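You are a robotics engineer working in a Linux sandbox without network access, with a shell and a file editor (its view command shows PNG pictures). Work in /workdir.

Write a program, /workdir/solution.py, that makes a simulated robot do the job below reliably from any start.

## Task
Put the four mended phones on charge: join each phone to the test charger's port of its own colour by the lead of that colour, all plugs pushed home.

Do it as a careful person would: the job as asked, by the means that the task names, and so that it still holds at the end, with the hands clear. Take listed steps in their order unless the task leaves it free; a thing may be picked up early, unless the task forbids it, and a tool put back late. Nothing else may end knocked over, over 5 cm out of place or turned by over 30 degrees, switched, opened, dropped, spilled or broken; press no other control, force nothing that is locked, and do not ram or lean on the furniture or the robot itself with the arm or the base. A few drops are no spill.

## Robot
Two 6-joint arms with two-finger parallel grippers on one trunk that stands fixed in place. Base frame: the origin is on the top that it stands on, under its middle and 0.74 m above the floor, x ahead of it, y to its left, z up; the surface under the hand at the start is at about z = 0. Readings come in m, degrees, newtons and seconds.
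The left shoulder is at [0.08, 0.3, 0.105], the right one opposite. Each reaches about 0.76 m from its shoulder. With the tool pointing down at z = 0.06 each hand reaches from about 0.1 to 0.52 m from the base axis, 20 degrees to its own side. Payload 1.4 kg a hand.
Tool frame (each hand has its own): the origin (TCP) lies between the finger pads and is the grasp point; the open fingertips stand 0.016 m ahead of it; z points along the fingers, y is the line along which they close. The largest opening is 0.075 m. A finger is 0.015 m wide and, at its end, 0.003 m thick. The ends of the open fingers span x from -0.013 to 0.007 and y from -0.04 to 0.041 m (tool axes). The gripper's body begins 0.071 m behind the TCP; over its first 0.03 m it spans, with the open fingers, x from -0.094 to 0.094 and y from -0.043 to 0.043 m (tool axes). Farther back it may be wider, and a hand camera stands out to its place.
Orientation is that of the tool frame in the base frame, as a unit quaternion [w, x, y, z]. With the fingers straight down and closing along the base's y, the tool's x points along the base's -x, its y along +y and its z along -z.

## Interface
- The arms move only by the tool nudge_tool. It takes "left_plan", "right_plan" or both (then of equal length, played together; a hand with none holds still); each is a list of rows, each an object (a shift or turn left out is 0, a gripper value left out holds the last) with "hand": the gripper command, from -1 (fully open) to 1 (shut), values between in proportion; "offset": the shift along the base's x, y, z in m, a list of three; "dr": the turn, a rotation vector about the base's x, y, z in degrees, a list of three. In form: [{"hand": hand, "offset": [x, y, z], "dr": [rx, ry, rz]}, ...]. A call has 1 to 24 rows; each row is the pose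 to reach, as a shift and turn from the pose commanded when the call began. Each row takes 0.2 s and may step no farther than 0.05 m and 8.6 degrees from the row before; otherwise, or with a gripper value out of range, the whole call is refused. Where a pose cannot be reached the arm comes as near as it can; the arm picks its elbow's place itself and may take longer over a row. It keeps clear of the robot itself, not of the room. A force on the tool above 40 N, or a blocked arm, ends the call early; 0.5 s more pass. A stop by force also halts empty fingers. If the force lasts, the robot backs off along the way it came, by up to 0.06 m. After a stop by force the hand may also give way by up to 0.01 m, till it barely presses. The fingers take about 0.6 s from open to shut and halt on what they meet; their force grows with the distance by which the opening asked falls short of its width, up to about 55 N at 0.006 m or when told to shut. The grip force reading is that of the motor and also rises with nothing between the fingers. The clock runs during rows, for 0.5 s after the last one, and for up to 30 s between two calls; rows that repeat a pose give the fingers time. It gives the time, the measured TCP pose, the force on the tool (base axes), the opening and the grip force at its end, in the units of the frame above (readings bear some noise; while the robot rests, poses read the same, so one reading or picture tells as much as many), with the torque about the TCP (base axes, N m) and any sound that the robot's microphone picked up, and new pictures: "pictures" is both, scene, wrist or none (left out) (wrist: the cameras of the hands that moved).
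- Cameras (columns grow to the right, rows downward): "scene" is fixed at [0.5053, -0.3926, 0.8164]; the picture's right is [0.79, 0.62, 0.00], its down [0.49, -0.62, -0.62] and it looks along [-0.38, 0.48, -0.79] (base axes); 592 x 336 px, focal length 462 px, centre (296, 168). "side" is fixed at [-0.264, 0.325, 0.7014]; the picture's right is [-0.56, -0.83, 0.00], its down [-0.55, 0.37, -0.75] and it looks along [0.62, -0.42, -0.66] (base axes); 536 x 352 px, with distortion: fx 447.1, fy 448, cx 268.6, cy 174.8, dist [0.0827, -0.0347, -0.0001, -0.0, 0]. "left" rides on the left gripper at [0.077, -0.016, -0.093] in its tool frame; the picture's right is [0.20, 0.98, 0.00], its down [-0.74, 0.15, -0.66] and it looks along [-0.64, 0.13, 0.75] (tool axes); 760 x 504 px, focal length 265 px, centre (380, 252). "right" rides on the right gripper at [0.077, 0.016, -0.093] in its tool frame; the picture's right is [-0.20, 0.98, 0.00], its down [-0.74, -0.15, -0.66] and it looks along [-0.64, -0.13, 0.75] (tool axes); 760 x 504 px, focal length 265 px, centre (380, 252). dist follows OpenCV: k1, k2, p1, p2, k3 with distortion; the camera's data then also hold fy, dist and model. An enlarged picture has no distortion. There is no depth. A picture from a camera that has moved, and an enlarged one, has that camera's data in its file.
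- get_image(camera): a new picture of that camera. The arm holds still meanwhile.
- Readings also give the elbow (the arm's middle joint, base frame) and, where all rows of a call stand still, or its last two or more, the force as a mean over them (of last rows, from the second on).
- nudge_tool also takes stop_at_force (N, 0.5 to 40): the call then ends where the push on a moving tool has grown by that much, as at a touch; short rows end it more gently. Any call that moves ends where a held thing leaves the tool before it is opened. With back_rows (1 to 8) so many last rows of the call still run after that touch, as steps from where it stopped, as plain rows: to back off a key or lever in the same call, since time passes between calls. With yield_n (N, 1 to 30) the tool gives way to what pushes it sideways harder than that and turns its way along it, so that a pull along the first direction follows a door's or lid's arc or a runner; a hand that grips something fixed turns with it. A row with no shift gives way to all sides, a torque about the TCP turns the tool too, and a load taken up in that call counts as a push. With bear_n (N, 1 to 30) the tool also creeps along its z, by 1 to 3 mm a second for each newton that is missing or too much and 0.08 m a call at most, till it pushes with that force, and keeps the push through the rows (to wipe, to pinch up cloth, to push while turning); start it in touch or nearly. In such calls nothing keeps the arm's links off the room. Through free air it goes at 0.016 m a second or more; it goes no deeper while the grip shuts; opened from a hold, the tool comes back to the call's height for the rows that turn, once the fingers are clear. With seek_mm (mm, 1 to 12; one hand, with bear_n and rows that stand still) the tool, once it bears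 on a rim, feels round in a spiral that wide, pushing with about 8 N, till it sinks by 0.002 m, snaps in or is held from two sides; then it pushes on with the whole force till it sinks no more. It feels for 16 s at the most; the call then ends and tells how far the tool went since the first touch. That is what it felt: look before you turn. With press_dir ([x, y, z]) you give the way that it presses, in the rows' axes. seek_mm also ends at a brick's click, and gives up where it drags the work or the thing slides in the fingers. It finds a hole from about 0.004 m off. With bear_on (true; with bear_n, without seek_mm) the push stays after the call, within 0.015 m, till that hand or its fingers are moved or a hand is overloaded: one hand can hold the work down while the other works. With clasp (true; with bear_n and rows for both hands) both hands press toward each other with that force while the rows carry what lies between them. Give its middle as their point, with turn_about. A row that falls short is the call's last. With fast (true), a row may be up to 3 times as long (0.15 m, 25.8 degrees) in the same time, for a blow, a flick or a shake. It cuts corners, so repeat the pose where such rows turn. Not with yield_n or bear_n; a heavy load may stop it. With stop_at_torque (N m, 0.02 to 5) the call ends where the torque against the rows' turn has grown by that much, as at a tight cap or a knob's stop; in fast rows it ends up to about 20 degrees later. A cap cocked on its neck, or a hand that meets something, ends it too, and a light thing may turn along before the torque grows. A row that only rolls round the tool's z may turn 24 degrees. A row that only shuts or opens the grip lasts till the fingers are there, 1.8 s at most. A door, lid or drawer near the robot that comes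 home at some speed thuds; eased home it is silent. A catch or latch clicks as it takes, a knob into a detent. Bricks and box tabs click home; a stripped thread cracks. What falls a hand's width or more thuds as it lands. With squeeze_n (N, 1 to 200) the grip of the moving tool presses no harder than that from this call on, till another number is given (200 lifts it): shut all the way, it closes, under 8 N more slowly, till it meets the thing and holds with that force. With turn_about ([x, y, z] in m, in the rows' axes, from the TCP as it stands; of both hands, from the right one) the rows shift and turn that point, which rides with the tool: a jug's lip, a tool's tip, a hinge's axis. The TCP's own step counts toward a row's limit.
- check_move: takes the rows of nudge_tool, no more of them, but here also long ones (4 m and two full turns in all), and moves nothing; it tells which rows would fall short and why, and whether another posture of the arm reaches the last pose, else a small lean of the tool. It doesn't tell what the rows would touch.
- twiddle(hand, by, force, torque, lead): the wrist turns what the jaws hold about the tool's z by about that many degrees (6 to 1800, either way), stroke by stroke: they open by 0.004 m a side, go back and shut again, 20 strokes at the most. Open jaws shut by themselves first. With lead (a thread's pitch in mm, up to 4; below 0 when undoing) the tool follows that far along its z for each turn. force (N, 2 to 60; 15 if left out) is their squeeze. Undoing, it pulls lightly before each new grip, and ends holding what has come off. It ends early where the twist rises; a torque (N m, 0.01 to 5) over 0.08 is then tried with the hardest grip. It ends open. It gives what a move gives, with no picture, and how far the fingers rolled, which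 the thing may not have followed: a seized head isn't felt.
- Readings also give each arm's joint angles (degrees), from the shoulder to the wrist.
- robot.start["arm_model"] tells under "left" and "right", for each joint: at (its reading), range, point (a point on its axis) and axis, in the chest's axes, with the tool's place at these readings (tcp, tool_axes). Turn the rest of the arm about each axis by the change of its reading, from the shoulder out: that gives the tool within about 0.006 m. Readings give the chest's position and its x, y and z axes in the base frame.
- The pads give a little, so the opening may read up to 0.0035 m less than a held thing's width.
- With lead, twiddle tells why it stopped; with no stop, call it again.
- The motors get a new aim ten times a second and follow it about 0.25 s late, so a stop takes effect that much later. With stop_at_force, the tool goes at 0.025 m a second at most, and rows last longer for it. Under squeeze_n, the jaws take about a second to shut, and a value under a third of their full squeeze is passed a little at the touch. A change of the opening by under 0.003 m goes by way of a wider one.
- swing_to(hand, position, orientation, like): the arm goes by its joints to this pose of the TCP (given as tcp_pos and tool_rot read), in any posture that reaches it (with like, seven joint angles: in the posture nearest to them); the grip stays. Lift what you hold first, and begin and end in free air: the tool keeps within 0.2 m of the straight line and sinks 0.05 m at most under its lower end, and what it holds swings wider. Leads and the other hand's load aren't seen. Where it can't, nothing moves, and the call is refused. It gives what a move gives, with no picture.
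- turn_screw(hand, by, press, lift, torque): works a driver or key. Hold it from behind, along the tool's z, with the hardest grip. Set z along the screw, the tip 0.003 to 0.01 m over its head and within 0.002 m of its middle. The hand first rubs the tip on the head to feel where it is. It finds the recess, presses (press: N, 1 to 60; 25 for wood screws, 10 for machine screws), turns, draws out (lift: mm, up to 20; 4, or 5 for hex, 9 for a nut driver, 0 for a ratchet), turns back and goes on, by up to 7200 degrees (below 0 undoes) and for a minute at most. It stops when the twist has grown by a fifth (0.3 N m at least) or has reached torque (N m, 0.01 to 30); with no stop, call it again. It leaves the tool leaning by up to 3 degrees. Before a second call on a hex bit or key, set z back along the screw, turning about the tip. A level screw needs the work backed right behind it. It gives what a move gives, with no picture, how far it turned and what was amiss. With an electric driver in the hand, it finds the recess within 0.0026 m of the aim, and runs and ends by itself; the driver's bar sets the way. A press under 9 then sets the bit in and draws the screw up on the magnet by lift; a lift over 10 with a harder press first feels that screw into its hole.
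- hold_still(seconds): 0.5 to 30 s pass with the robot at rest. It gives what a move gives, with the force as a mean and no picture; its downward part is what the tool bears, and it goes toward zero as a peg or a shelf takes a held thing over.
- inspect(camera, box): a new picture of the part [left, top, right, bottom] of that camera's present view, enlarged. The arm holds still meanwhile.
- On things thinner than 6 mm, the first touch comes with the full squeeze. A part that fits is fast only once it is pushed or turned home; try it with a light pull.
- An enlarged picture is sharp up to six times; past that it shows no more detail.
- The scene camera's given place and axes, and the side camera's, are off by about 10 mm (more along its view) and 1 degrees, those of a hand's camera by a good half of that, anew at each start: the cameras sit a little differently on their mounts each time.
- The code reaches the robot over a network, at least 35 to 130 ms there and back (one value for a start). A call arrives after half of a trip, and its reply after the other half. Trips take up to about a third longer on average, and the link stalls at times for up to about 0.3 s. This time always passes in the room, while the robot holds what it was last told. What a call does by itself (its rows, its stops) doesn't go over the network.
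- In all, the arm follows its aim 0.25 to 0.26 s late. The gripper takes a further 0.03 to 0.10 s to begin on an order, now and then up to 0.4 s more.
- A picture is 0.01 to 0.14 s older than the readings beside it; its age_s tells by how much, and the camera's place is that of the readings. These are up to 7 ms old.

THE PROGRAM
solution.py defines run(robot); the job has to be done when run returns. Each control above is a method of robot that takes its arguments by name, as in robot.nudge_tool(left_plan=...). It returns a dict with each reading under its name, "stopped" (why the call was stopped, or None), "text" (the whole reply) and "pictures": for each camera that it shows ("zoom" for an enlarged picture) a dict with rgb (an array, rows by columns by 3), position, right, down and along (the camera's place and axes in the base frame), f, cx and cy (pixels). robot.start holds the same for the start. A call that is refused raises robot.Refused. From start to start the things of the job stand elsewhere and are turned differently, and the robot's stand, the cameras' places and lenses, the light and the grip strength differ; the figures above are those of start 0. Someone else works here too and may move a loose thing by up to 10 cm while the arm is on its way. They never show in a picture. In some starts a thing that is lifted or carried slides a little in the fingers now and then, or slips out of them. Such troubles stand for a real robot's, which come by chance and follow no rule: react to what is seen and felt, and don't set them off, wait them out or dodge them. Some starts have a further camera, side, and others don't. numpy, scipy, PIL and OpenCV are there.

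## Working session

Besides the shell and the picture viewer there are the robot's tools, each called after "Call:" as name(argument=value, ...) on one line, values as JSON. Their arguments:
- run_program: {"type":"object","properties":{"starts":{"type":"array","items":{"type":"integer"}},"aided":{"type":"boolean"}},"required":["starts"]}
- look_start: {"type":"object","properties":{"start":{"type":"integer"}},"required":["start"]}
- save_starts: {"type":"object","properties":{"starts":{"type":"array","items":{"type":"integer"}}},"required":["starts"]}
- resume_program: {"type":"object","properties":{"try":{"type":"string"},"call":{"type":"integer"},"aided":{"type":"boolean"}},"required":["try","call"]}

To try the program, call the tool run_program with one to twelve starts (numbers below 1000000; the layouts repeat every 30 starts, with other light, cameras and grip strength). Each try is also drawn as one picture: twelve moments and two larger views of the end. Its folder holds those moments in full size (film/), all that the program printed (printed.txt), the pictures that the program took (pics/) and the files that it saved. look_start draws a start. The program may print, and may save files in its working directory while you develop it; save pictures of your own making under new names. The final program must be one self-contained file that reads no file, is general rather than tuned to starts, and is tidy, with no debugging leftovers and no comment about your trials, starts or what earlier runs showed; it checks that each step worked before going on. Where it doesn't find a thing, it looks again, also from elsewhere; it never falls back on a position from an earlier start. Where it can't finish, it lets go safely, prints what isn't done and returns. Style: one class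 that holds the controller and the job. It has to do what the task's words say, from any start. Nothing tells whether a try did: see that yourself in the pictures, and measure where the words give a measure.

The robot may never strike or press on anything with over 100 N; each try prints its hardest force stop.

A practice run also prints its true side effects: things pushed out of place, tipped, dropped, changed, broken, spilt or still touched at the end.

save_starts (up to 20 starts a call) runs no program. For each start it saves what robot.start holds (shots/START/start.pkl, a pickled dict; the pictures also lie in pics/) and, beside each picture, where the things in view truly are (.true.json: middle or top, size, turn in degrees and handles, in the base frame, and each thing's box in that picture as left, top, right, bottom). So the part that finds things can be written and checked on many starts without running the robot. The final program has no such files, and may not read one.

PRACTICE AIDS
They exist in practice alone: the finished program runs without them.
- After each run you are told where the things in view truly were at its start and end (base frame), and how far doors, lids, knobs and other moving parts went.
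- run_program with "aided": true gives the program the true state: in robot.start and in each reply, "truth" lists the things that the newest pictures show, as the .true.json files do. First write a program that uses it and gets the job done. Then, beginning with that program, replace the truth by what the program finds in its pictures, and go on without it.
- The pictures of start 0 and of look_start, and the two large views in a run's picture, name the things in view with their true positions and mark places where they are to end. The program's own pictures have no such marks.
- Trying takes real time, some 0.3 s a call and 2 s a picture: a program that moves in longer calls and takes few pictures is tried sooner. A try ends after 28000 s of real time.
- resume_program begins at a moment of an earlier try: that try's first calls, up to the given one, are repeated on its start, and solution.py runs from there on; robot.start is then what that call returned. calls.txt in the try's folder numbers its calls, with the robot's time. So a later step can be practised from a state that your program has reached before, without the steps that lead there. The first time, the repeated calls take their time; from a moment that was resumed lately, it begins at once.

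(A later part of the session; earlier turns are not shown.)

View /workdir/scratch/a.png

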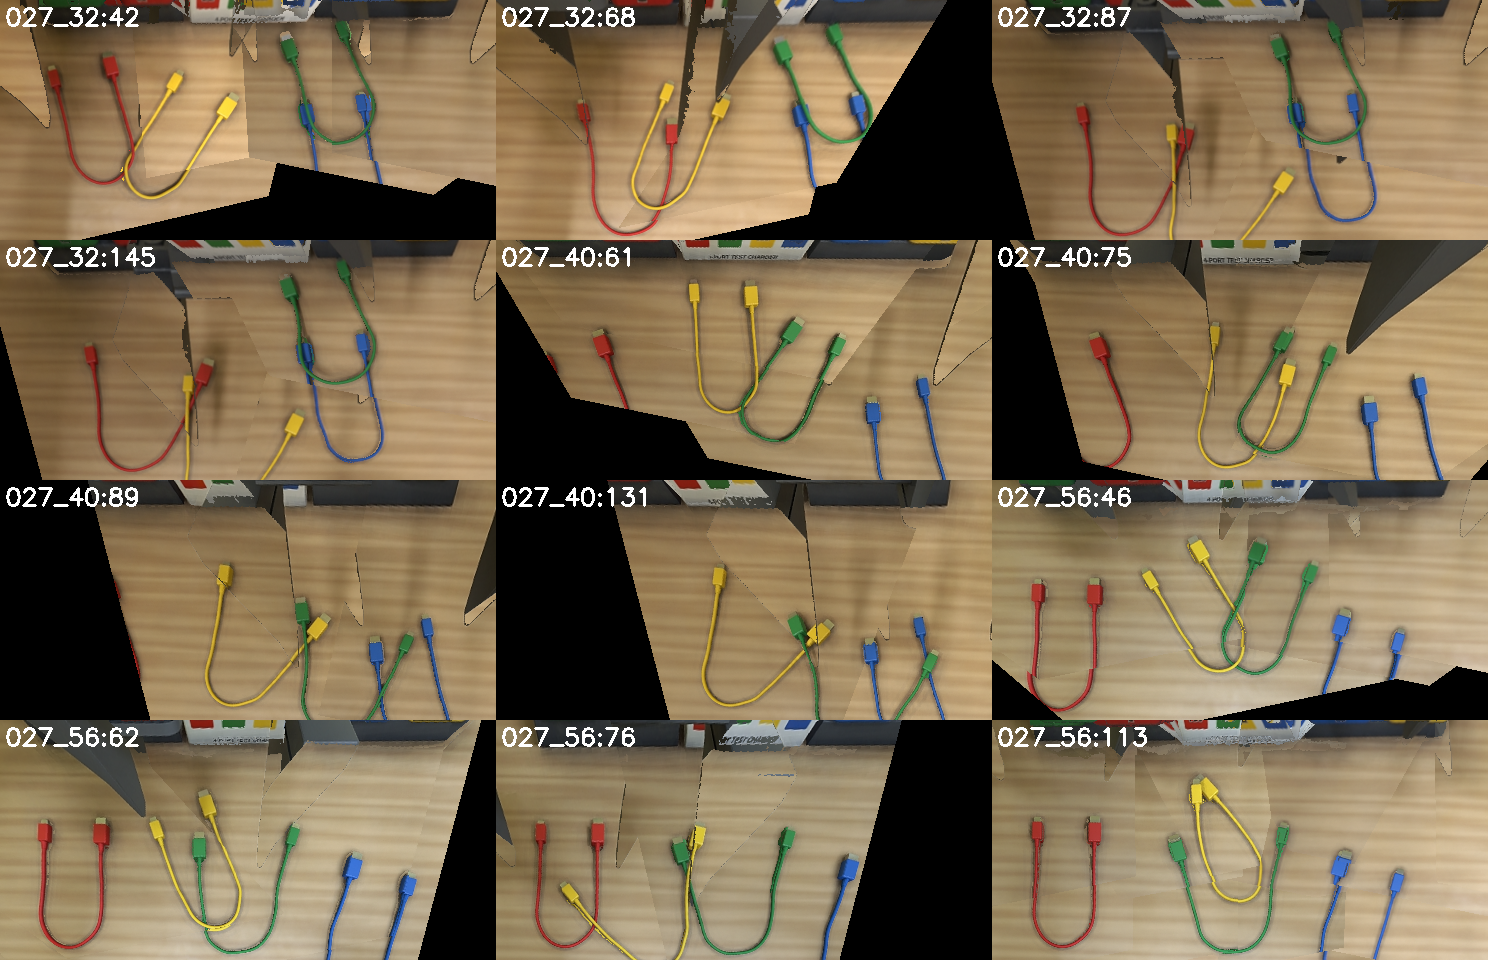

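```bash
cd /workdir && ls && wc -l src/*.py && cat mk.sh && cat src/a_geom.py src/a_plan.py
```

```text
__pycache__
mk.sh
pics
runs
scratch
shots
solution.py
src
start0
tools
  168 src/a_geom.py
   35 src/a_plan.py
  385 src/b_vision.py
  354 src/c_arm.py
  321 src/d_job.py
  276 src/e_plan.py
   55 src/z_dev.py
 1594 total
#!/bin/bash
cd /workdir; cat src/[a-y]_*.py src/z_dev.py "$@" > solution.py; python3 -m py_compile solution.py; date
"""Put four phones on charge: each lead joins the phone and the charger port of its own colour.

The hand cameras find the ports and the plugs. Each plug is picked up, measured in the hand,
lined up with its port by sight, pushed home and checked.
"""
from collections import Counter
from contextlib import suppress
from itertools import combinations, permutations, product

import cv2
import numpy as np
from scipy.ndimage import map_coordinates
from scipy.optimize import least_squares
from scipy.spatial.distance import cdist

HANDS = ("left", "right")
COLOURS = ("red", "green", "yellow", "blue")
KINDS = ("wide", "narrow")
# Levels of likeness at which a plug's outline is sought; a blue top mirrors the room and looks grey.
CUTS = {"red": (0.5, 0.33), "green": (0.5, 0.33, 0.18), "yellow": (0.5, 0.33, 0.18), "blue": (0.3, 0.05, -0.1)}

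# Sizes of the parts, m. A plug's frame lies in the middle of its body, x towards its metal tip.
BODY = {"wide": np.array([0.0230, 0.0158, 0.0081]), "narrow": np.array([0.0210, 0.0120, 0.0070])}
BODY_RADIUS = 0.002
SHELL = {"wide": 0.009, "narrow": 0.007}
SLOT = {"wide": np.array([0.01395, 0.00635]), "narrow": np.array([0.01025, 0.0044])}  # mid-rim
RIM = 0.00067
PORT_HEIGHT = 0.031
CABLE_LENGTH = 0.28
TETHER = 0.195  # farther apart than this, one plug tows the other
SPREAD = 0.072  # between the plugs of a lead that lies relaxed
GIVE = 0.05  # by so much a plug lags when its partner is moved
SIDING = 0.195  # so far from the ports a loose plug is clear of every lead that is plugged in

# The hand. TIP is the rear corner of the finger ends in the tool frame.
TIP = np.array([0.0047, 0.0, 0.0185])
TIP_INSET = 0.0017
FULL_OPENING = 0.075
TILT = 25.0
GRIP_DEPTH = 0.005  # from the rear of a plug's body to TIP
CARRY_HEIGHT = 0.064  # of the TCP with a plug in the fingers
TRAVEL_HEIGHT = 0.082
LEAN = np.array([0.445, 0.29])  # how far an upper arm may lean backwards and outwards, as sines
TRUNK_ROOM = 0.08  # that a hand's camera keeps from the trunk's axis
JOINTS = [0, 1, 3, 4, 5, 6]
DEADBAND = np.radians([0.45, 1.2, 1.0, 0.7, 0.85, 0.65])
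STIFFNESS = np.array([80.0, 80.0, 80.0, 10.0, 10.0, 10.0])  # N m / rad
CORNERS = np.array([[a, b, c] for a in (-1, 1) for b in (-1, 1) for c in (-1, 1)], float)
TABLE = np.stack(np.meshgrid(np.arange(0.05, 0.50, 0.001), np.arange(-0.50, 0.55, 0.001), 0.004), -1)[:, :, 0]


# ---------------------------------------------------------------- geometry

def rot(vector):
    return cv2.Rodrigues(np.asarray(vector, float))[0]


def rotvec(matrix):
    skew = np.array([matrix[2, 1] - matrix[1, 2], matrix[0, 2] - matrix[2, 0], matrix[1, 0] - matrix[0, 1]]) / 2
    sine, cosine = np.linalg.norm(skew), (np.trace(matrix) - 1) / 2
    if sine < 1e-6:
        return skew if cosine > 0 else cv2.Rodrigues(np.ascontiguousarray(matrix))[0].ravel()
    return skew / sine * np.arctan2(sine, cosine)


def frame(position=(0, 0, 0), axes=np.eye(3)):
    pose = np.eye(4)
    pose[:3, :3], pose[:3, 3] = axes, position
    return pose


def inv(pose):
    return frame(-pose[:3, :3].T @ pose[:3, 3], pose[:3, :3].T)


def apply(pose, points):
    return np.asarray(points) @ pose[:3, :3].T + pose[:3, 3]


def unit(vectors):
    return vectors / (np.linalg.norm(vectors, axis=-1, keepdims=True) + 1e-12)


def square_up(matrix):
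    u, _, vt = np.linalg.svd(matrix)
    return u @ vt


def quaternion_matrix(quaternion):
    w, v = quaternion[0], np.array(quaternion[1:], float)
    return rot(unit(v) * 2 * np.arctan2(np.linalg.norm(v), w))


def heading(pose):
    return np.arctan2(pose[1, 0], pose[0, 0])


def level(position, yaw):
    return frame(position, rot([0, 0, yaw]))


def hand_axes(yaw, tilt):
    """Tool axes with the camera looking along yaw (rad) and the fingers leaning ahead by tilt (deg)."""
    return rot([0, 0, yaw]) @ rot([0, -np.radians(tilt), 0]) @ np.diag([-1.0, 1.0, -1.0])


def pitch(pose):
    return -np.arcsin(pose[2, 0])


def unrolled(pose):
    return frame(pose[:3, 3], rot([0, 0, heading(pose)]) @ rot([0, pitch(pose), 0]))


def raised(pose, height):
    """The pose, lifted to at least this height."""
    return frame([0, 0, max(0.0, height - pose[2, 3])]) @ pose


def grip_pose(kind, tilt=TILT):
    """The tool in the frame of a plug that it grips."""
    axes = hand_axes(0, tilt)
    return frame(np.array([GRIP_DEPTH - BODY[kind][0] / 2, 0, -BODY[kind][2] / 2]) - axes @ TIP, axes)


def nose_of(kind):
    """The end of a plug's metal tip, in the plug's frame."""
    return frame([BODY[kind][0] / 2 + SHELL[kind], 0, 0])


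def between(a, b, share):
    turn = rot(rotvec(b[:3, :3] @ a[:3, :3].T) * share)
    return frame(a[:3, 3] + (b[:3, 3] - a[:3, 3]) * share, turn @ a[:3, :3])


def gap(a, b):
    """Distance (m) and angle (deg) between two poses."""
    return np.linalg.norm(a[:3, 3] - b[:3, 3]), np.degrees(np.linalg.norm(rotvec(a[:3, :3] @ b[:3, :3].T)))


def forward(chain, q, jacobian=False):
    """Tool pose at joint angles q, and on request its Jacobian."""
    turn, shift, axes, points = np.eye(3), np.zeros(3), [], []
    for axis, point, angle in zip(chain["axes"], chain["points"], q - chain["home"]):
        axes.append(turn @ axis)
        points.append(turn @ point + shift)
        step = rot(axis * angle)
        shift = shift + turn @ (point - step @ point)
        turn = turn @ step
    pose = frame(shift, turn) @ chain["tool"]
    if not jacobian:
        return pose
    axes = np.array(axes)
    return pose, np.vstack([np.cross(axes, pose[:3, 3] - np.array(points)).T, axes.T])


def inverse(chain, pose, q):
    """Joint angles near q that reach the pose, or None."""
    q = np.array(q, float)
    for _ in range(40):
        now, jac = forward(chain, q, True)
        error = np.r_[pose[:3, 3] - now[:3, 3], rotvec(pose[:3, :3] @ now[:3, :3].T)]
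        if np.abs(error).max() < 1e-6:
            return q
        step = np.linalg.solve(jac.T @ jac + 1e-7 * np.eye(6), jac.T @ error)
        q += step * min(1.0, 0.4 / np.abs(step).max())
    return None


# ---------------------------------------------------------------- the leads on the table

def partner_of(name):
    return name[0], KINDS[name[1] == "wide"]


def lead_shape(first, second):
    """Plan view of a lead between two plug poses: points from the middle of one plug to that of the other."""
    ends = [pose[:2, 3] - 0.02 * pose[:2, 0] for pose in (first, second)]
    t, reach = np.linspace(0, 1, 36)[:, None], np.arange(0.02, 0.25, 0.005)[:, None, None]
    curves = ((1 - t) ** 3 * ends[0] + 3 * t * (1 - t) ** 2 * (ends[0] - reach * first[:2, 0])
              + 3 * t ** 2 * (1 - t) * (ends[1] - reach * second[:2, 0]) + t ** 3 * ends[1])
    lengths = np.linalg.norm(np.diff(curves, axis=1), axis=2).sum(1)
    return np.vstack([first[:2, 3], curves[np.abs(lengths - CABLE_LENGTH).argmin()], second[:2, 3]])


def outside(plug, shape):
    """How far a plug lies outside the loop of a lead, m; below 0 inside."""
    return -cv2.pointPolygonTest(shape.astype(np.float32), tuple(plug[:2, 3]), True)


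def room_round(plug, points, along=(-0.014, -0.006, 0.002)):
    """Distance from places on a plug's axis, by default where the fingers come down, to the nearest of some points."""
    axis = plug[:2, 3] + np.array(along)[:, None] * plug[:2, 0]
    return np.linalg.norm(axis[:, None] - points, axis=2).min(initial=1.0)


def towed(plug, partner, side):
    """About where a loose plug ends up when its partner, on whose given side it lies, is taken to a pose."""
    offset = apply(inv(partner), plug[:3, 3])
    offset[1] = side * max(side * offset[1], 0.09)
    offset[0] += 0.04
    offset[:2] *= min(1.0, TETHER / np.linalg.norm(offset[:2]))
    return level(apply(partner, offset), heading(partner) + side * 0.6)
```

```bash
cd /workdir && cat src/c_arm.py
```

```text
def find_fingertips(pic):
    """Pixels of the two finger ends in a close picture of the open hand, or None."""
    dark = finger_mask(pic)
    mask = cv2.morphologyEx(dark[:-len(dark) // 6].astype(np.uint8), cv2.MORPH_OPEN, np.ones((5, 5), np.uint8))
    count, labels, stats, _ = cv2.connectedComponentsWithStats(mask)
    rooted = [k for k in range(1, count) if stats[k, 1] + stats[k, 3] == mask.shape[0] and stats[k, 4] > 600]
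    rows, columns = np.nonzero(np.isin(labels, rooted))
    tips = []
    for half in (columns < mask.shape[1] / 2, columns >= mask.shape[1] / 2):
        if not half.any() or rows[half].min() < 5:
            return None
        top = rows[half].min()
        end = half & (rows < top + 0.007 * pic["f"])
        if np.ptp(columns[end]) > 0.04 * pic["f"]:
            return None
        tips.append([columns[end].mean(), top + 0.001 * pic["f"]])
    return np.array(tips)


class Trouble(Exception):
    """A step did not work."""


class PhoneCharging:
    """The controller of both arms, and the job."""

    def __init__(self, robot):
        self.robot = robot
        self.reading = robot.start
        self.arms = {hand: self.new_arm(hand) for hand in HANDS}
        self.ports = {}
        self.sightings = []
        self.plugs = {}
        self.done = set()
        self.scores = {}  # of the plugs that were seen since the last move
        self.cables = {colour: np.zeros((0, 2)) for colour in COLOURS}
        self.crossings = []
        self.traced = set()  # the leads whose bend was seen since the last move
        self.sides = {}
        self.spans = {}
        self.reach = {}
        self.setbacks = Counter()
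        self.shifts = Counter()
        self.searched = False
        self.held = None
        self.row = level([0.42, 0, PORT_HEIGHT], 0)

    def note(self, *words):
        pass

    # ------------------------------------------------------------ the arms

    def new_arm(self, hand):
        start = self.robot.start
        model = start["arm_model"][hand]
        chest = frame(start["chest position"], np.array(start["chest axes"]).T)
        chain = {"home": np.radians(model["at"])[JOINTS],
                 "axes": unit(np.array(model["axis"])[JOINTS] @ chest[:3, :3].T),
                 "points": apply(chest, np.array(model["point"])[JOINTS]),
                 "tool": chest @ frame(model["tcp"], square_up(np.array(model["tool_axes"]).T))}
        pic = start["pictures"][hand]
        mount = inv(chain["tool"]) @ self.read_camera(pic)
        lens = {"f": pic["f"], "cx": pic["cx"], "cy": pic["cy"], "size": np.array(pic["rgb"].shape[1::-1])}
        return {"chain": chain, "range": np.radians(model["range"])[JOINTS], "side": 1 if hand == "left" else -1,
                "q": chain["home"].copy(), "aim": chain["home"].copy(), "edges": np.array([-DEADBAND, DEADBAND]),
                "parked": True, "lens": lens, "read_mount": mount, "mount": mount.copy(), "error": np.zeros(9)}

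    @staticmethod
    def read_camera(pic):
        return frame(pic["position"], square_up(np.array([pic["right"], pic["down"], pic["along"]]).T))

    def take(self, reply):
        """Keep a reply's readings; the joint angles are sharpened by the finer reading of the tool."""
        self.reading = reply
        for hand, arm in self.arms.items():
            coarse = np.radians(reply[hand + "_joint angles"])[JOINTS]
            pose, jac = forward(arm["chain"], coarse, True)
            turn = rotvec(quaternion_matrix(reply[hand + "_tool_rot"]) @ pose[:3, :3].T)
            error = np.r_[np.array(reply[hand + "_tcp_pos"]) - pose[:3, 3], turn]
            weight = np.array([14.0] * 3 + [1.0] * 3)
            system = np.vstack([jac * weight[:, None], np.eye(6)])
            arm["q"] = coarse + np.linalg.lstsq(system, np.r_[error * weight, np.zeros(6)], rcond=None)[0]
        return reply

    def tool(self, hand, q=None, error=None):
        """Best estimate of the tool's true pose."""
        arm = self.arms[hand]
        q, error = arm["q"] if q is None else q, arm["error"] if error is None else error
        return forward(arm["chain"], q + error[:6]) @ frame(error[6:])

    def solve(self, hand, pose, near=None, margin=2.5):
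        """Joint readings at which the tool truly has this pose, or None."""
        arm = self.arms[hand]
        near = arm["q"] if near is None else near
        q = inverse(arm["chain"], pose @ frame(-arm["error"][6:]), near + arm["error"][:6])
        if q is None:
            return None
        q = q - arm["error"][:6]
        low, high = (arm["range"] + np.radians([margin, -margin])).T
        lean = np.sin(np.radians(margin) - q[1]) * np.array([np.cos(q[0]), np.sin(q[0])])
        room = np.linalg.norm((pose @ arm["mount"])[:2, 3]) - TRUNK_ROOM - 0.002 * margin
        return q if (q > low).all() and (q < high).all() and (lean < LEAN).all() and room > 0 else None

    def can_reach(self, hand, *poses):
        """Whether a hand gets to the poses, with something to spare."""
        return all(self.solve(hand, pose, self.seed(hand, pose), margin=4.0) is not None for pose in poses)

    def seed(self, hand, pose):
        """Rough joint angles for a pose, to start the search from."""
        arm = self.arms[hand]
        offset = pose[:3, 3] - arm["chain"]["points"][0]
        bearing = np.arctan2(offset[1], offset[0])
        yaw = np.arctan2(-pose[0, 1], pose[1, 1])
        return np.array([-arm["side"] * bearing, 0.3, 1.7, 0.9, np.pi / 2, arm["side"] * (yaw - bearing)])

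    def send(self, hand, aims, **options):
        """Command joint aims, one to a row."""
        arm = self.arms[hand]
        grip = options.pop("grip", None)
        steps, last = [], arm["aim"]
        for aim in aims:
            distance, angle = gap(forward(arm["chain"], aim), forward(arm["chain"], last))
            count = int(max(1, np.ceil(distance / 0.045), np.ceil(angle / 7.5)))
            steps += [last + (aim - last) * (k + 1) / count for k in range(count)]
            last = aim
        for first in range(0, len(steps), 24):
            origin, rows = forward(arm["chain"], arm["aim"]), []
            for aim in steps[first:first + 24]:
                pose = forward(arm["chain"], aim)
                rows.append({"offset": (pose[:3, 3] - origin[:3, 3]).tolist(),
                             "dr": np.degrees(rotvec(pose[:3, :3] @ origin[:3, :3].T)).tolist()})
                if grip is not None:
                    rows[-1]["hand"] = float(grip)
            reply = self.take(self.robot.nudge_tool(**{hand + "_plan": rows}, **options))
            arm["aim"] = aim
            if reply["stopped"] or "out of reach" in reply["text"]:
                self.note("SEND", reply["stopped"], reply["text"])
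                arm["aim"] = arm["q"].copy()
                raise Trouble(f"the {hand} arm did not get through its move")
        return reply

    def follow(self, hand, path, learn=True, loads=None, **options):
        """Lead the joints along a path. Each aim runs ahead of its joint by its friction, and by loads if given."""
        arm = self.arms[hand]
        loads = np.zeros((len(path), 6)) if loads is None else loads
        middle, half = arm["edges"].mean(0), (arm["edges"][1] - arm["edges"][0]) / 2
        start, lead = arm["q"], arm["aim"] - arm["q"]
        marks = [start] + list(path)
        aims, way = [], np.zeros(6)
        for k in range(len(path)):
            ahead = marks[min(k + 3, len(path))] - marks[k]
            way = np.clip(way + ahead / np.radians(0.06), -1, 1) if k == 0 or len(path) - k > 2 else way
            if k == 0:
                aims += [start + lead + (middle + half * way - lead) * share for share in (0.5, 0.85)]
            aims.append(path[k] + middle + half * way + loads[k])
        reply = self.send(hand, aims + [aims[-1]], **options)
        if learn:
            miss = np.clip(path[-1] - arm["q"], -0.01, 0.01) * (np.abs(way) == 1)
            arm["edges"] += miss * np.array([np.where(way < 0, 0.5, 0.15), np.where(way > 0, 0.5, 0.15)])
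        return reply

    def plan(self, hand, poses, step=0.03, turn=6.0, least=1):
        """Joint path along straight lines through true tool poses, or None. High up it skirts the trunk."""
        marks, last, path = [], self.tool(hand), [self.arms[hand]["q"]]
        for pose in poses:
            distance, angle = gap(last, pose)
            count = int(max(least, np.ceil(distance / step - 1e-6), np.ceil(angle / turn - 1e-3)))
            marks += [between(last, pose, (k + 1) / count) for k in range(count)]
            last = pose
        for mark in marks:
            free = mark is not marks[-1] and mark[2, 3] > CARRY_HEIGHT - 0.005
            tries = (self.solve(hand, frame([ahead, 0, 0]) @ mark, path[-1], margin=1.5)
                     for ahead in np.arange(0, 0.08 if free else 0.001, 0.005))
            path.append(next((q for q in tries if q is not None), None))
            if path[-1] is None:
                return None
        return path[1:]

    def go(self, hand, *poses, step=0.03, turn=6.0, least=1, **options):
        path = self.plan(hand, poses, step, turn, least)
        if path is None:
            raise Trouble(f"the {hand} arm cannot reach")
        return self.follow(hand, path, **options)

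    def rise(self, hand):
        """Lift a hand clear of the bench; at the far end of its reach, from the shoulder alone."""
        arm, tool = self.arms[hand], self.tool(hand)
        if self.plan(hand, [raised(tool, TRAVEL_HEIGHT)]) is None:
            lift = forward(arm["chain"], arm["q"], True)[1][2, 1]
            step = np.eye(6)[1] * max(0.0, TRAVEL_HEIGHT - tool[2, 3]) / lift
            if arm["q"][1] < 0:
                step[2] = -0.1
            self.follow(hand, [arm["q"] + step * share for share in (0.3, 0.6, 1.0)], learn=False)

    def travel(self, hand, pose, **options):
        """Take a hand to a pose by way of a height that clears the bench; the other hand makes room first."""
        arm, other = self.arms[hand], HANDS[hand == "left"]
        if not self.arms[other]["parked"]:
            self.park(other)
        arm["parked"] = False
        self.rise(hand)
        up, over = raised(self.tool(hand), TRAVEL_HEIGHT), raised(pose, TRAVEL_HEIGHT)
        end = self.solve(hand, over, self.seed(hand, over))
        if self.plan(hand, [up, over]) is None and end is not None:
            path = (self.plan(hand, [up]) or [arm["q"]])
            self.follow(hand, path + list(np.linspace(path[-1], end, 12)[1:]), **options)
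            up = over
        return self.go(hand, up, over, pose, **options)

    def open_to(self, hand, width):
        arm = self.arms[hand]
        return self.send(hand, [arm["aim"]] * 3, grip=1 - 2 * width / FULL_OPENING)

    # ------------------------------------------------------------ the cameras

    def look(self, hand, point=None, zoom=1.0):
        """A picture from a hand's camera; with a point (camera frame), an enlarged one around it."""
        arm = self.arms[hand]
        if point is None:
            pic = dict(self.robot.get_image(camera=hand)["pictures"][hand])
        else:
            size = arm["lens"]["size"]
            corner = np.clip(project(arm["lens"], point) - size / zoom / 2, 0, size - size / zoom)
            box = [int(round(value)) for value in np.r_[corner, corner + size / zoom]]
            pic = dict(self.robot.inspect(camera=hand, box=box)["pictures"]["zoom"])
        q = inverse(arm["chain"], self.read_camera(pic) @ inv(arm["read_mount"]), arm["q"])
        pic.update(hand=hand, q=arm["q"] if q is None else q)
        pic["pose"] = self.camera(hand, pic["q"])
        return pic

    def camera(self, hand, q=None, error=None):
        return self.tool(hand, q, error) @ self.arms[hand]["mount"]

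    def look_at(self, hand, place, zoom):
        return self.look(hand, apply(inv(self.camera(hand)), place), zoom)

    def find_own_fingers(self, hand):
        """Tie the camera to the fingers by where it sees their open ends, the same in two views."""
        arm, places = self.arms[hand], []
        for x, y, yaw in ((0.25, 0.22, 0), (0.24, 0.14, 0), (0.25, 0.05, -20), (0.22, 0.10, 15), (0.28, 0.0, -45),
                          (0.27, 0.18, -30), (0.21, 0.2, -10)):
            pose = frame([x, y * arm["side"], TRAVEL_HEIGHT], hand_axes(np.radians(yaw * arm["side"]), 0))
            self.travel(hand, pose, grip=-1)
            pic = self.look(hand, apply(inv(arm["read_mount"]), TIP), 3.0)
            tips = find_fingertips(pic)
            if tips is None:
                continue
            sight = rays(pic, tips) @ arm["mount"][:3, :3].T
            span = np.array([0, self.reading[hand + "_grip_width"] + 2 * TIP_INSET, 0])
            ends = sight * np.linalg.lstsq(np.c_[-sight[0], sight[1]], span, rcond=None)[0][:, None]
            place = TIP - ends.mean(0)
            self.note("fingers", hand, (place - arm["read_mount"][:3, 3]) * 1e3, (ends[1] - ends[0]) * 1e3)
            alike = [other for other in places if np.linalg.norm(other - place) < 0.001]
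            if alike:
                arm["mount"][:3, 3] = (place + alike[0]) / 2
                return
            if np.linalg.norm(ends[1] - ends[0] - span) < 0.003:
                places.append(place)
        if places:
            arm["mount"][:3, 3] = np.median(places, 0)

    def spot_ports(self, pic):
        """Measure every empty port that a picture shows; a port that is empty is not done."""
        upright = pic["pose"][:3, :3].T @ self.row[:3, :3]
        for colour, pixel, area in find_slots(pic):
            sight = rays(pic, pixel)[0]
            facing = abs(sight @ upright[:, 0])
            depths = {kind: pic["f"] * np.sqrt(np.prod(SLOT[kind] + RIM) * facing / sight[2] ** 3 / area)
                      for kind in KINDS}
            flanks = apply(frame(sight * depths["wide"], upright), [[0, y, 0] for y in (-0.018, 0.018)])
            same = sample(colour_map(pic, colour), project(pic, flanks)) > 0.5
            kind = "narrow" if same.all() else "wide"
            guess = frame(sight * depths[kind], upright)
            if same[0] != same[1] or abs((pic["pose"] @ guess)[2, 3] - PORT_HEIGHT) > 0.04:
                continue
            fit = fit_port(pic, colour, kind, guess, 0.02, turn=5.0)
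            if fit and fit["share"] > 0.7:
                self.sightings.append((pic["hand"], pic["q"], (colour, kind), fit["pose"]))
                self.ports.setdefault((colour, kind), pic["pose"] @ fit["pose"])
                self.done.discard((colour, kind))

    def calibrate(self):
        """Fit the places of the ports and the errors of both arms to all sightings of ports."""
        names = sorted(self.ports)

        def unpack(x):
            row = level([x[18], 0, PORT_HEIGHT], x[19])
            return row, {name: row @ frame(x[20 + 3 * k:23 + 3 * k]) for k, name in enumerate(names)}

        def misfit(x):
            ports, cameras, out = unpack(x)[1], {}, []
            for hand, q, name, seen in self.sightings:
                key = hand, q.tobytes()
                if key not in cameras:
                    cameras[key] = inv(self.camera(hand, q, x[:9] if hand == "left" else x[9:18]))
                expected = cameras[key] @ ports[name]
                off, sight = seen[:3, 3] - expected[:3, 3], unit(seen[:3, 3])
                out += [(off - 0.6 * (off @ sight) * sight) / 0.0012,
                        rotvec(seen[:3, :3] @ expected[:3, :3].T) / np.radians(1.5)]
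            out = np.concatenate(out)
            return np.r_[np.sign(out) * 2 * np.sqrt(np.log1p(out ** 2 / 4)), x / spread]

        spread = np.r_[([0.035] * 6 + [0.003] * 3) * 2, 10, 1, [0.001, 10, 0.001] * len(names)]
        ahead = np.median([port[0, 3] for port in self.ports.values()])
        guess = np.r_[self.arms["left"]["error"], self.arms["right"]["error"], ahead, heading(self.row),
                      np.ravel([[0, self.ports[name][1, 3], 0] for name in names])]
        x = least_squares(misfit, guess, x_scale=np.minimum(spread, 0.03), method="lm", max_nfev=1500).x
        self.arms["left"]["error"], self.arms["right"]["error"] = x[:9], x[9:18]
        self.row, self.ports = unpack(x)
        self.note("calib", len(self.sightings), np.degrees(x[:6]), x[6:9] * 1e3, np.degrees(x[9:15]), x[15:18] * 1e3,
                  "\n row", x[18], np.degrees(x[19]), {n: (p[:3, 3] * 1e3).round(1).tolist() for n, p in self.ports.items()},
                  "\n rms", np.sqrt((misfit(x)[:-len(x)].reshape(-1, 6) ** 2).mean(0)))

    def park(self, hand):
        side = self.arms[hand]["side"]
        self.travel(hand, frame([0.37, 0.30 * side, 0.13], hand_axes(0, 10)))
        self.arms[hand]["parked"] = True

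    def middle(self):
        """Pose of the middle of the charger's face."""
        across = [port[1, 3] for name, port in self.ports.items() if name[1] == "wide"]
        y = np.mean(across) if across else 0.0
        return frame([self.row[0, 3] - y * np.tan(heading(self.row)), y, PORT_HEIGHT], self.row[:3, :3])

    def view_row(self, hand, back, across, height, yaw, tilt):
        """Look for ports from a place given from the charger; across and yaw count towards the hand's own side."""
        side, middle = self.arms[hand]["side"], self.middle()
        y = side * np.clip(side * middle[1, 3] + across, -0.03, 0.33)
        pose = frame([middle[0, 3] - back, y, height], hand_axes(np.radians(yaw * side), tilt))
        if not self.can_reach(hand, pose):
            return
        self.travel(hand, pose, grip=-1)
        camera = self.camera(hand)[:3, 3]
        for turn in (-22, 22):
            y = camera[1] + (middle[0, 3] - camera[0]) * np.tan(np.radians(yaw * side + turn))
            self.spot_ports(self.look_at(hand, [middle[0, 3], y, PORT_HEIGHT], 3.0))
        if self.ports:
            self.row[0, 3] = np.median([port[0, 3] for port in self.ports.values()])

    def survey(self):
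        """Find the eight ports, and learn each arm's errors from them."""
        for hand in HANDS:
            self.find_own_fingers(hand)
            for view in ((0.08, 0.06, 0.10, 0, 25), (0.06, -0.03, 0.09, 20, 30), (0.07, 0.15, 0.09, -30, 25),
                         (0.05, 0.19, 0.09, 0, 25)):
                self.view_row(hand, *view)
        for hand in HANDS[::-1]:
            for view in ((0.09, 0.28, 0.08, 0, 25), (0.09, 0.12, 0.08, 0, 25), (0.09, 0.0, 0.08, 0, 25)):
                if len(self.ports) < len(COLOURS) * len(KINDS):
                    self.view_row(hand, *view)
        if not self.ports:
            raise Trouble("no port can be seen")
        self.calibrate()
```

```bash
cd /workdir && cat src/d_job.py
```

```text
    # ------------------------------------------------------------ finding the plugs

    def fixtures(self, pic):
        """Mask of the charger, the phones and the plugs that sit in them."""
        mask = np.zeros(pic["rgb"].shape[:2], np.uint8)
        for name, port in self.ports.items():
            boxes = [([0.075, 0, 0.002], [0.080, 0.042, 0.014]) if name[1] == "narrow"
                     else ([0.04, 0, 0.003], [0.044, 0.022, 0.020])]
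            if name in self.done:
                boxes.append(([-0.014, 0, 0], [0.018, 0.013, 0.007]))
            for centre, half in boxes:
                corners = apply(inv(pic["pose"]) @ port, centre + CORNERS * half)
                if (corners[:, 2] > 0.01).all():
                    cv2.fillConvexPoly(mask, cv2.convexHull(project(pic, corners).astype(np.int32)), 1)
        return mask > 0

    def spot_plugs(self, pic):
        """Note the cables and the loose plugs that a picture shows."""
        camera, hidden = inv(pic["pose"]), self.fixtures(pic)
        seen, masks = table_view(pic, hidden | (broad(finger_mask(pic), 13) > 0))
        inner = cv2.erode(seen.astype(np.uint8), np.ones((21, 21), np.uint8))
        self.crossings = [crossing for crossing in self.crossings if not inner[cells_of(crossing[2])]]
        self.crossings += find_crossings(masks)
        self.note("   crossings", [(u, l, (p * 1e3).round().tolist()) for u, l, p in self.crossings])
        turns = [camera[:3, :3] @ rot([0, 0, yaw]) for yaw in np.radians(np.arange(0, 360, 9))]
        for colour, mask in masks.items():
            points = TABLE[::2, ::2, :2][mask[::2, ::2] > 0]
            self.cables[colour] = np.vstack([self.cables[colour][~seen[cells_of(self.cables[colour])]], points])
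            kinds = [kind for kind in KINDS if (colour, kind) not in self.done]
            cover = hidden | other_colours(pic, colour)
            matches = [match_plug(pic, colour, apply(camera, place), turns, kinds, hidden=cover)
                       for place in (thick_patches(mask) if kinds else [])]
            found = {}
            for score, kind, pose in sorted(matches, key=lambda match: -match[0]):
                pose = pic["pose"] @ pose
                if score > 0.62 and kind not in found and all(gap(pose, other)[0] > 0.018 for other in found.values()):
                    found[kind] = pose
                    self.note_plug((colour, kind), pose, score - 0.5 * gap(pose, pic["pose"])[0])

    def note_plug(self, name, pose, score):
        """Keep the best sighting of a plug since the last move; of two names for one thing the better one wins."""
        partner = partner_of(name)
        twin = partner in self.plugs and gap(self.plugs[partner], pose)[0] < 0.012
        self.note("   sees", name, round(score, 2), fmt(pose))
        if score > max(self.scores.get(name, 0), twin * self.scores.get(partner, 0)):
            self.plugs[name] = level([*pose[:2, 3], BODY[name[1]][2] / 2], heading(pose))
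            self.scores[name] = score
            if twin:
                self.forget(partner)

    def forget(self, name):
        self.plugs.pop(name, None)
        self.scores.pop(name, None)

    def overlook(self, hand, x, y, least_tilt=0):
        """Look down on the table round a place; with the fingers leaning back the view reaches nearer to the trunk."""
        side = self.arms[hand]["side"]
        place = [np.clip(x, 0.20, self.row[0, 3] - 0.06), side * np.clip(side * y, -0.03, 0.30)]
        for tilt, height in product(range(least_tilt, 21, 10), (0.10, 0.085)):
            pose = frame([*place, height], hand_axes(0, tilt))
            if self.can_reach(hand, pose):
                self.travel(hand, pose, grip=-1)
                return self.spot_plugs(self.look(hand))

    def looker(self, y):
        """The hand to look at a place with: the one at work, if it gets there."""
        active = [hand for hand, arm in self.arms.items() if not arm["parked"] and arm["side"] * y > -0.08]
        return active[0] if active else HANDS[int(y < 0)]

    def look_for(self, name, hand=None):
        """Look at a plug's last place, and forget the plug if it is not there."""
        x, y = self.plugs[name][:2, 3]
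        self.overlook(hand or self.looker(y), x - 0.01, y)
        if name not in self.scores:
            self.forget(name)

    def trace(self, colour):
        """Look at the bend of a lead, for other leads that lie on it."""
        self.traced.add(colour)
        shape = self.shape(colour)
        x, y = shape[len(shape) // 2]
        self.overlook(self.looker(y), x + 0.07, y, least_tilt=-20)

    def find_missing(self):
        """Look all over the table for plugs whose place is not known."""
        middle = self.middle()
        for back, y in ((0.10, -0.20), (0.10, -0.06), (0.10, 0.08), (0.10, 0.22), (0.19, 0.22), (0.19, 0.08),
                        (0.19, -0.06), (0.19, -0.20), (0.10, -0.32), (0.06, -0.13), (0.06, 0.0), (0.06, 0.15),
                        (0.10, 0.34)):
            if self.searched or len(self.plugs) + len(self.done) == len(self.ports):
                return
            self.overlook(self.looker(middle[1, 3] + y), middle[0, 3] - back, middle[1, 3] + y)
        self.searched = True

    def check_ports(self):
        """Look at all ports again; those that turn out empty are no longer counted as done."""
        for hand in HANDS:
            for across in (0.02, 0.17):
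                self.view_row(hand, 0.05, across, 0.09, 0, 25)

    # ------------------------------------------------------------ handling a plug

    def measure_plug(self, hand, name, plug, zoom, slack, touching=False):
        """A close look at a plug that lies near this pose; gives its pose.

        With the fingertips touching the table, they tell how far off the plug is, unless its outline speaks against it.
        """
        colour, kind = name
        pic = self.look_at(hand, plug[:3, 3], zoom)
        guess, cover = inv(pic["pose"]) @ plug, other_colours(pic, colour)

        def fit(seed, depth=0.003, roll=3, nod=1, weight=1.0):
            found = fit_plug(pic, colour, kind, seed, [0.005, 0.005, depth, roll, nod, 8], hidden=cover)
            return (found["share"] * weight, found["pose"]) if found else (0.0, seed)

        turns = [guess[:3, :3] @ rot([0, 0, yaw]) for yaw in np.radians(np.arange(-16, 17, 4))]
        score, _, pose = match_plug(pic, colour, guess[:3, 3], turns, [kind], slack, cover)
        fits = [fit(pose)]
        if fits[0][0] < 0.6:
            fits += [fit(guess), fit(pose, 0.005, 20, 8, 0.8)]
        share, pose = max(fits, key=lambda item: item[0])
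        if touching:
            camera, middle = pic["pose"][2, 3], apply(self.tool(hand), TIP)[2] + BODY[kind][2] / 2
            down = frame(pose[:3, 3] * (camera - middle) / (camera - (pic["pose"] @ pose)[2, 3]), pose[:3, :3])
            fits.append(fit(down, 0.0002, weight=1.15))
        share, pose = max(fits, key=lambda item: item[0])
        self.note("  close", round(score, 2), (round(share, 2), fmt(pic["pose"] @ pose)), *[f"{f[0]:.2f}" for f in fits])
        if share < 0.25 or score + share < 0.85:
            raise Trouble("the plug is not where it was")
        return unrolled(pic["pose"] @ pose)

    def withdraw(self, hand):
        """Draw a hand up a little; close to the ports also away from them."""
        tool = self.tool(hand)
        back = np.interp(self.depth(tool), [0.05, 0.1], [0.008, 0])
        self.go(hand, frame([-back, 0, 0.02]) @ tool, step=0.008, learn=False)

    def pick(self, hand, name, tilt):
        """Grip a plug across its body, with the fingertips on the table, and lift it."""
        arm, kind, plug = self.arms[hand], name[1], self.plugs[name]
        grip = grip_pose(kind, tilt)
        sink = np.interp(np.linalg.norm(plug[:2, 3] - arm["chain"]["points"][0, :2]), [0.2, 0.32], [0.0015, 0.004])
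        self.travel(hand, frame([0, 0, 0.03]) @ plug @ grip, grip=1 - 2 * (BODY[kind][1] + 0.013) / FULL_OPENING)
        plug = self.measure_plug(hand, name, plug, 3.5, 0.018)
        for attempt in range(3):
            self.go(hand, frame([0, 0, 0.012]) @ plug @ grip, frame([0, 0, -sink]) @ plug @ grip,
                    step=0.004, learn=False)
            plug = self.measure_plug(hand, name, plug, 4.5, 0.008, touching=True)
            off = apply(inv(plug) @ self.tool(hand), TIP) - apply(grip, TIP)
            self.note("  down", off * 1e3, fmt(inv(plug @ grip) @ self.tool(hand)))
            if abs(off[0]) < 0.003 and abs(off[1]) < 0.004 and off[2] < 0.0025:
                break
            if off[2] > 0.007 or attempt == 2:
                raise Trouble("the fingers do not get round the plug")
            sink += min(sink, 0.003) * (off[2] > 0.0025)
        held = inv(self.tool(hand)) @ plug
        held = frame(held[:3, 3] * [1, 0, 1], rot([0, np.arctan2(held[0, 2], held[0, 0]), 0]))
        self.held = {"hand": hand, "name": name, "pose": held}
        self.cables[name[0]] = np.zeros((0, 2))
        self.crossings = [crossing for crossing in self.crossings if name[0] not in crossing[:2]]
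        self.searched = False
        with suppress(Trouble):
            self.send(hand, [arm["aim"]] * 3, grip=1)
        self.note("  shut", self.reading.get(hand + "_mean force"))
        self.check_grip()
        self.withdraw(hand)

    def check_grip(self):
        width = self.reading[self.held["hand"] + "_grip_width"]
        self.note("  width", width)
        if not -0.0032 < width - BODY[self.held["name"][1]][1] < 0.0008:
            raise Trouble("the plug is not in the fingers as it should be")

    def nose(self):
        """Pose of the tip of the held plug."""
        return self.tool(self.held["hand"]) @ self.held["pose"] @ nose_of(self.held["name"][1])

    def tool_for(self, pose, offset=(0, 0, 0)):
        """The tool's pose that puts the held plug's tip at an offset from a pose."""
        return pose @ frame(offset) @ inv(self.held["pose"] @ nose_of(self.held["name"][1]))

    def track_held(self, pic):
        """Follow a small slip of the plug in the fingers, as far as it shows across the line of sight."""
        mount = self.arms[pic["hand"]]["mount"]
        guess = inv(mount) @ self.held["pose"]
        fit = fit_plug(pic, *self.held["name"], guess, [0.002, 0.0001, 0.001, 0.1, 3, 0.1], ends_only=True)
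        slip = fit and fit["pose"][:3, 3] - guess[:3, 3]
        slip = fit and slip - (slip @ unit(guess[:3, 3])) * unit(guess[:3, 3])
        self.note("  held", fit and (round(fit["share"], 2), round(np.linalg.norm(slip) * 1e3, 1), fmt(inv(guess) @ fit["pose"])))
        if fit and fit["share"] > 0.1:
            if np.linalg.norm(slip) > 0.0035:
                raise Trouble("the plug has slipped in the fingers")
            self.held["pose"] = mount @ frame(slip) @ guess

    def carry(self, *poses):
        """Take the held plug over the other leads; the poses are the tool's."""
        hand = self.held["hand"]
        over = [raised(pose, CARRY_HEIGHT) for pose in (self.tool(hand), *poses)]
        self.go(hand, *over, poses[-1], step=0.018, turn=4.0)
        self.check_grip()

    def let_go(self):
        """Open the fingers a little and draw them up."""
        hand, (_, kind) = self.held["hand"], self.held["name"]
        self.held = None
        self.open_to(hand, BODY[kind][1] + 0.010)
        self.withdraw(hand)

    def put_down(self, place, shove=np.zeros(3)):
        """Lay the held plug on the table at a pose; going beyond that first shoves the rest of the lead along."""
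        hand, name = self.held["hand"], self.held["name"]
        pose = frame([0, 0, BODY[name[1]][2] / 2 - place[2, 3]]) @ place @ inv(self.held["pose"])
        beyond = [raised(frame(shove * [share, 1, 0]) @ pose, CARRY_HEIGHT) for share in (1, 0.5, 0)]
        self.carry(*[via for via in beyond if self.can_reach(hand, via)][:1], frame([0, 0, 0.015]) @ pose)
        self.go(hand, pose, step=0.005, learn=False)
        self.let_go()
        self.plugs[name] = place

    # ------------------------------------------------------------ plugging in

    def view_port(self):
        """With the plug beside its port, measure the port; gives its pose."""
        hand, name = self.held["hand"], self.held["name"]
        arm, port = self.arms[hand], self.ports[name]
        aside = arm["side"] * (BODY[name[1]][1] / 2 + 0.020)
        for offset in ([-0.030, aside, 0.016], [-0.028, aside * 1.3, 0.026], [-0.030, -aside * 1.4, 0.020]):
            if not self.can_reach(hand, self.tool_for(port, offset)):
                continue
            self.carry(self.tool_for(port, offset))
            pic = self.look_at(hand, port[:3, 3], 6)
            cover = body_outline(pic, inv(arm["mount"]) @ self.held["pose"], name[1], tip=True)
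            found = match_port(pic, *name, inv(pic["pose"]) @ port, cover, 0.009)
            fit = found and fit_port(pic, *name, found[0], 0.006, reach=0.001)
            self.note("  port", found and round(found[1] * 1e3), fit and (round(fit["share"], 2), fmt(inv(port) @ pic["pose"] @ fit["pose"])))
            if fit and fit["share"] > 0.65:
                return frame((pic["pose"] @ fit["pose"])[:3, 3], port[:3, :3])
        raise Trouble("the port cannot be seen")

    def sight(self, port, pic, reach):
        """Correct a port's place by what shows of it between the fingers, ahead of the held plug."""
        name = self.held["name"]
        cover = body_outline(pic, inv(self.arms[pic["hand"]]["mount"]) @ self.held["pose"], name[1], tip=True)
        found = match_port(pic, *name, inv(pic["pose"]) @ port, cover, reach)
        self.note("  sight", found and (round(found[1] * 1e3), fmt(inv(port) @ pic["pose"] @ found[0])))
        if found and found[1] > 0.009:
            port = pic["pose"] @ found[0]
        self.note("    nose", fmt(inv(port) @ self.nose()))
        return port

    def line_up(self, port, offset):
        """Bring the plug's tip on to the line of sight through its port.

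        An error in depth does no harm along that line. Gives the port's corrected pose and the line's direction.
        """
        hand = self.held["hand"]
        way = port[:3, :3].T @ (self.nose()[:3, 3] - self.camera(hand)[:3, 3])
        way /= way[0]
        gate = offset - 0.005 * way
        height = max(0.0, (inv(port) @ self.nose())[2, 3] - 0.002)
        self.go(hand, self.tool_for(port, [-0.026, 0, height]), self.tool_for(port, [-0.024, gate[1], 0]),
                self.tool_for(port, [-0.018, gate[1], 0]), step=0.003)
        pic = self.look_at(hand, apply(self.nose(), [-0.008, 0, 0]), 6)
        self.track_held(pic)
        port = self.sight(port, pic, 0.004)
        self.go(hand, self.tool_for(port, [-0.012, gate[1], 0.0005]), step=0.0015)
        port = self.sight(port, self.look_at(hand, apply(self.nose(), [-0.008, 0, 0]), 6), 0.002)
        for attempt in range(4):
            back = [self.tool_for(port, gate - [0.007, 0, 0])] * bool(attempt)
            self.go(hand, *back, self.tool_for(port, gate), step=0.0015)
            miss = (inv(port) @ self.nose())[:3, 3] - gate
            self.note("    gate", fmt(inv(port) @ self.nose()))
            if np.linalg.norm(miss - miss[0] * way) < 0.0008 + 0.0002 * attempt:
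                break
        return port, way

    def push_home(self, port, offset, way):
        """Lead the tip on to the port, then bear on it. Tells whether the plug snapped in."""
        hand, kind = self.held["hand"], self.held["name"][1]
        arm = self.arms[hand]
        touch = offset + 0.004 * way
        self.go(hand, self.tool_for(port, touch), step=0.001, learn=False)
        self.note("  touch", fmt(inv(port) @ self.nose()))
        self.look_at(hand, apply(self.nose(), [-0.008, 0, 0]), 6)
        path = self.plan(hand, [self.tool_for(port, [SHELL[kind] + 0.002, *touch[1:]])], least=10)
        if path is None:
            raise Trouble(f"the {hand} arm cannot reach")
        pose, jac = forward(arm["chain"], path[-1], True)
        lever = pose[:3, :3] @ (self.held["pose"] @ nose_of(kind))[:3, 3]
        give = jac.T @ np.r_[port[:3, 0], np.cross(lever, port[:3, 0])] / STIFFNESS
        force = 13.0
        with suppress(Trouble):
            self.follow(hand, path, learn=False, loads=np.outer(np.linspace(0, 1, len(path)) ** 1.5 * force, give))
            self.note("  press", force, fmt(inv(port) @ self.nose()), [l for l in self.reading["text"].split("\n") if "heard" in l])
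            if "snap" not in self.reading["text"]:
                force += 4
                self.send(hand, [arm["aim"] + give * more for more in (1.5, 3, 4, 4)])
                self.note("  press", force, fmt(inv(port) @ self.nose()), [l for l in self.reading["text"].split("\n") if "heard" in l])
        snapped = "snap" in self.reading["text"]
        rest = self.solve(hand, frame(-0.00012 * force * port[:3, 0]) @ self.tool(hand)) + arm["edges"].mean(0)
        self.send(hand, [arm["aim"] + (rest - arm["aim"]) * share for share in (0.3, 0.6, 0.85, 1)])
        self.note("  rest", fmt(inv(port) @ self.nose()))
        return snapped

    def insert(self):
        """Put the held plug into its port and let go of it."""
        hand, name = self.held["hand"], self.held["name"]
        port = self.view_port()
        for y, z in ((0.4, 1.7), (1.3, 1.9), (0.3, 0.3), (-0.8, 1.7), (0.6, 3.2)):
            offset = np.array([0, y * self.arms[hand]["side"], z]) / 1000
            port, way = self.line_up(port, offset)
            home = self.push_home(port, offset, way)
            self.note("TRY", hand, name, (y, z), home)
            if home:
                self.done.add(name)
                self.forget(name)
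                self.let_go()
                return
            self.go(hand, frame(-0.012 * port[:3, 0]) @ self.tool(hand), step=0.002, learn=False)
            self.check_grip()
        raise Trouble("the plug does not go in")
```

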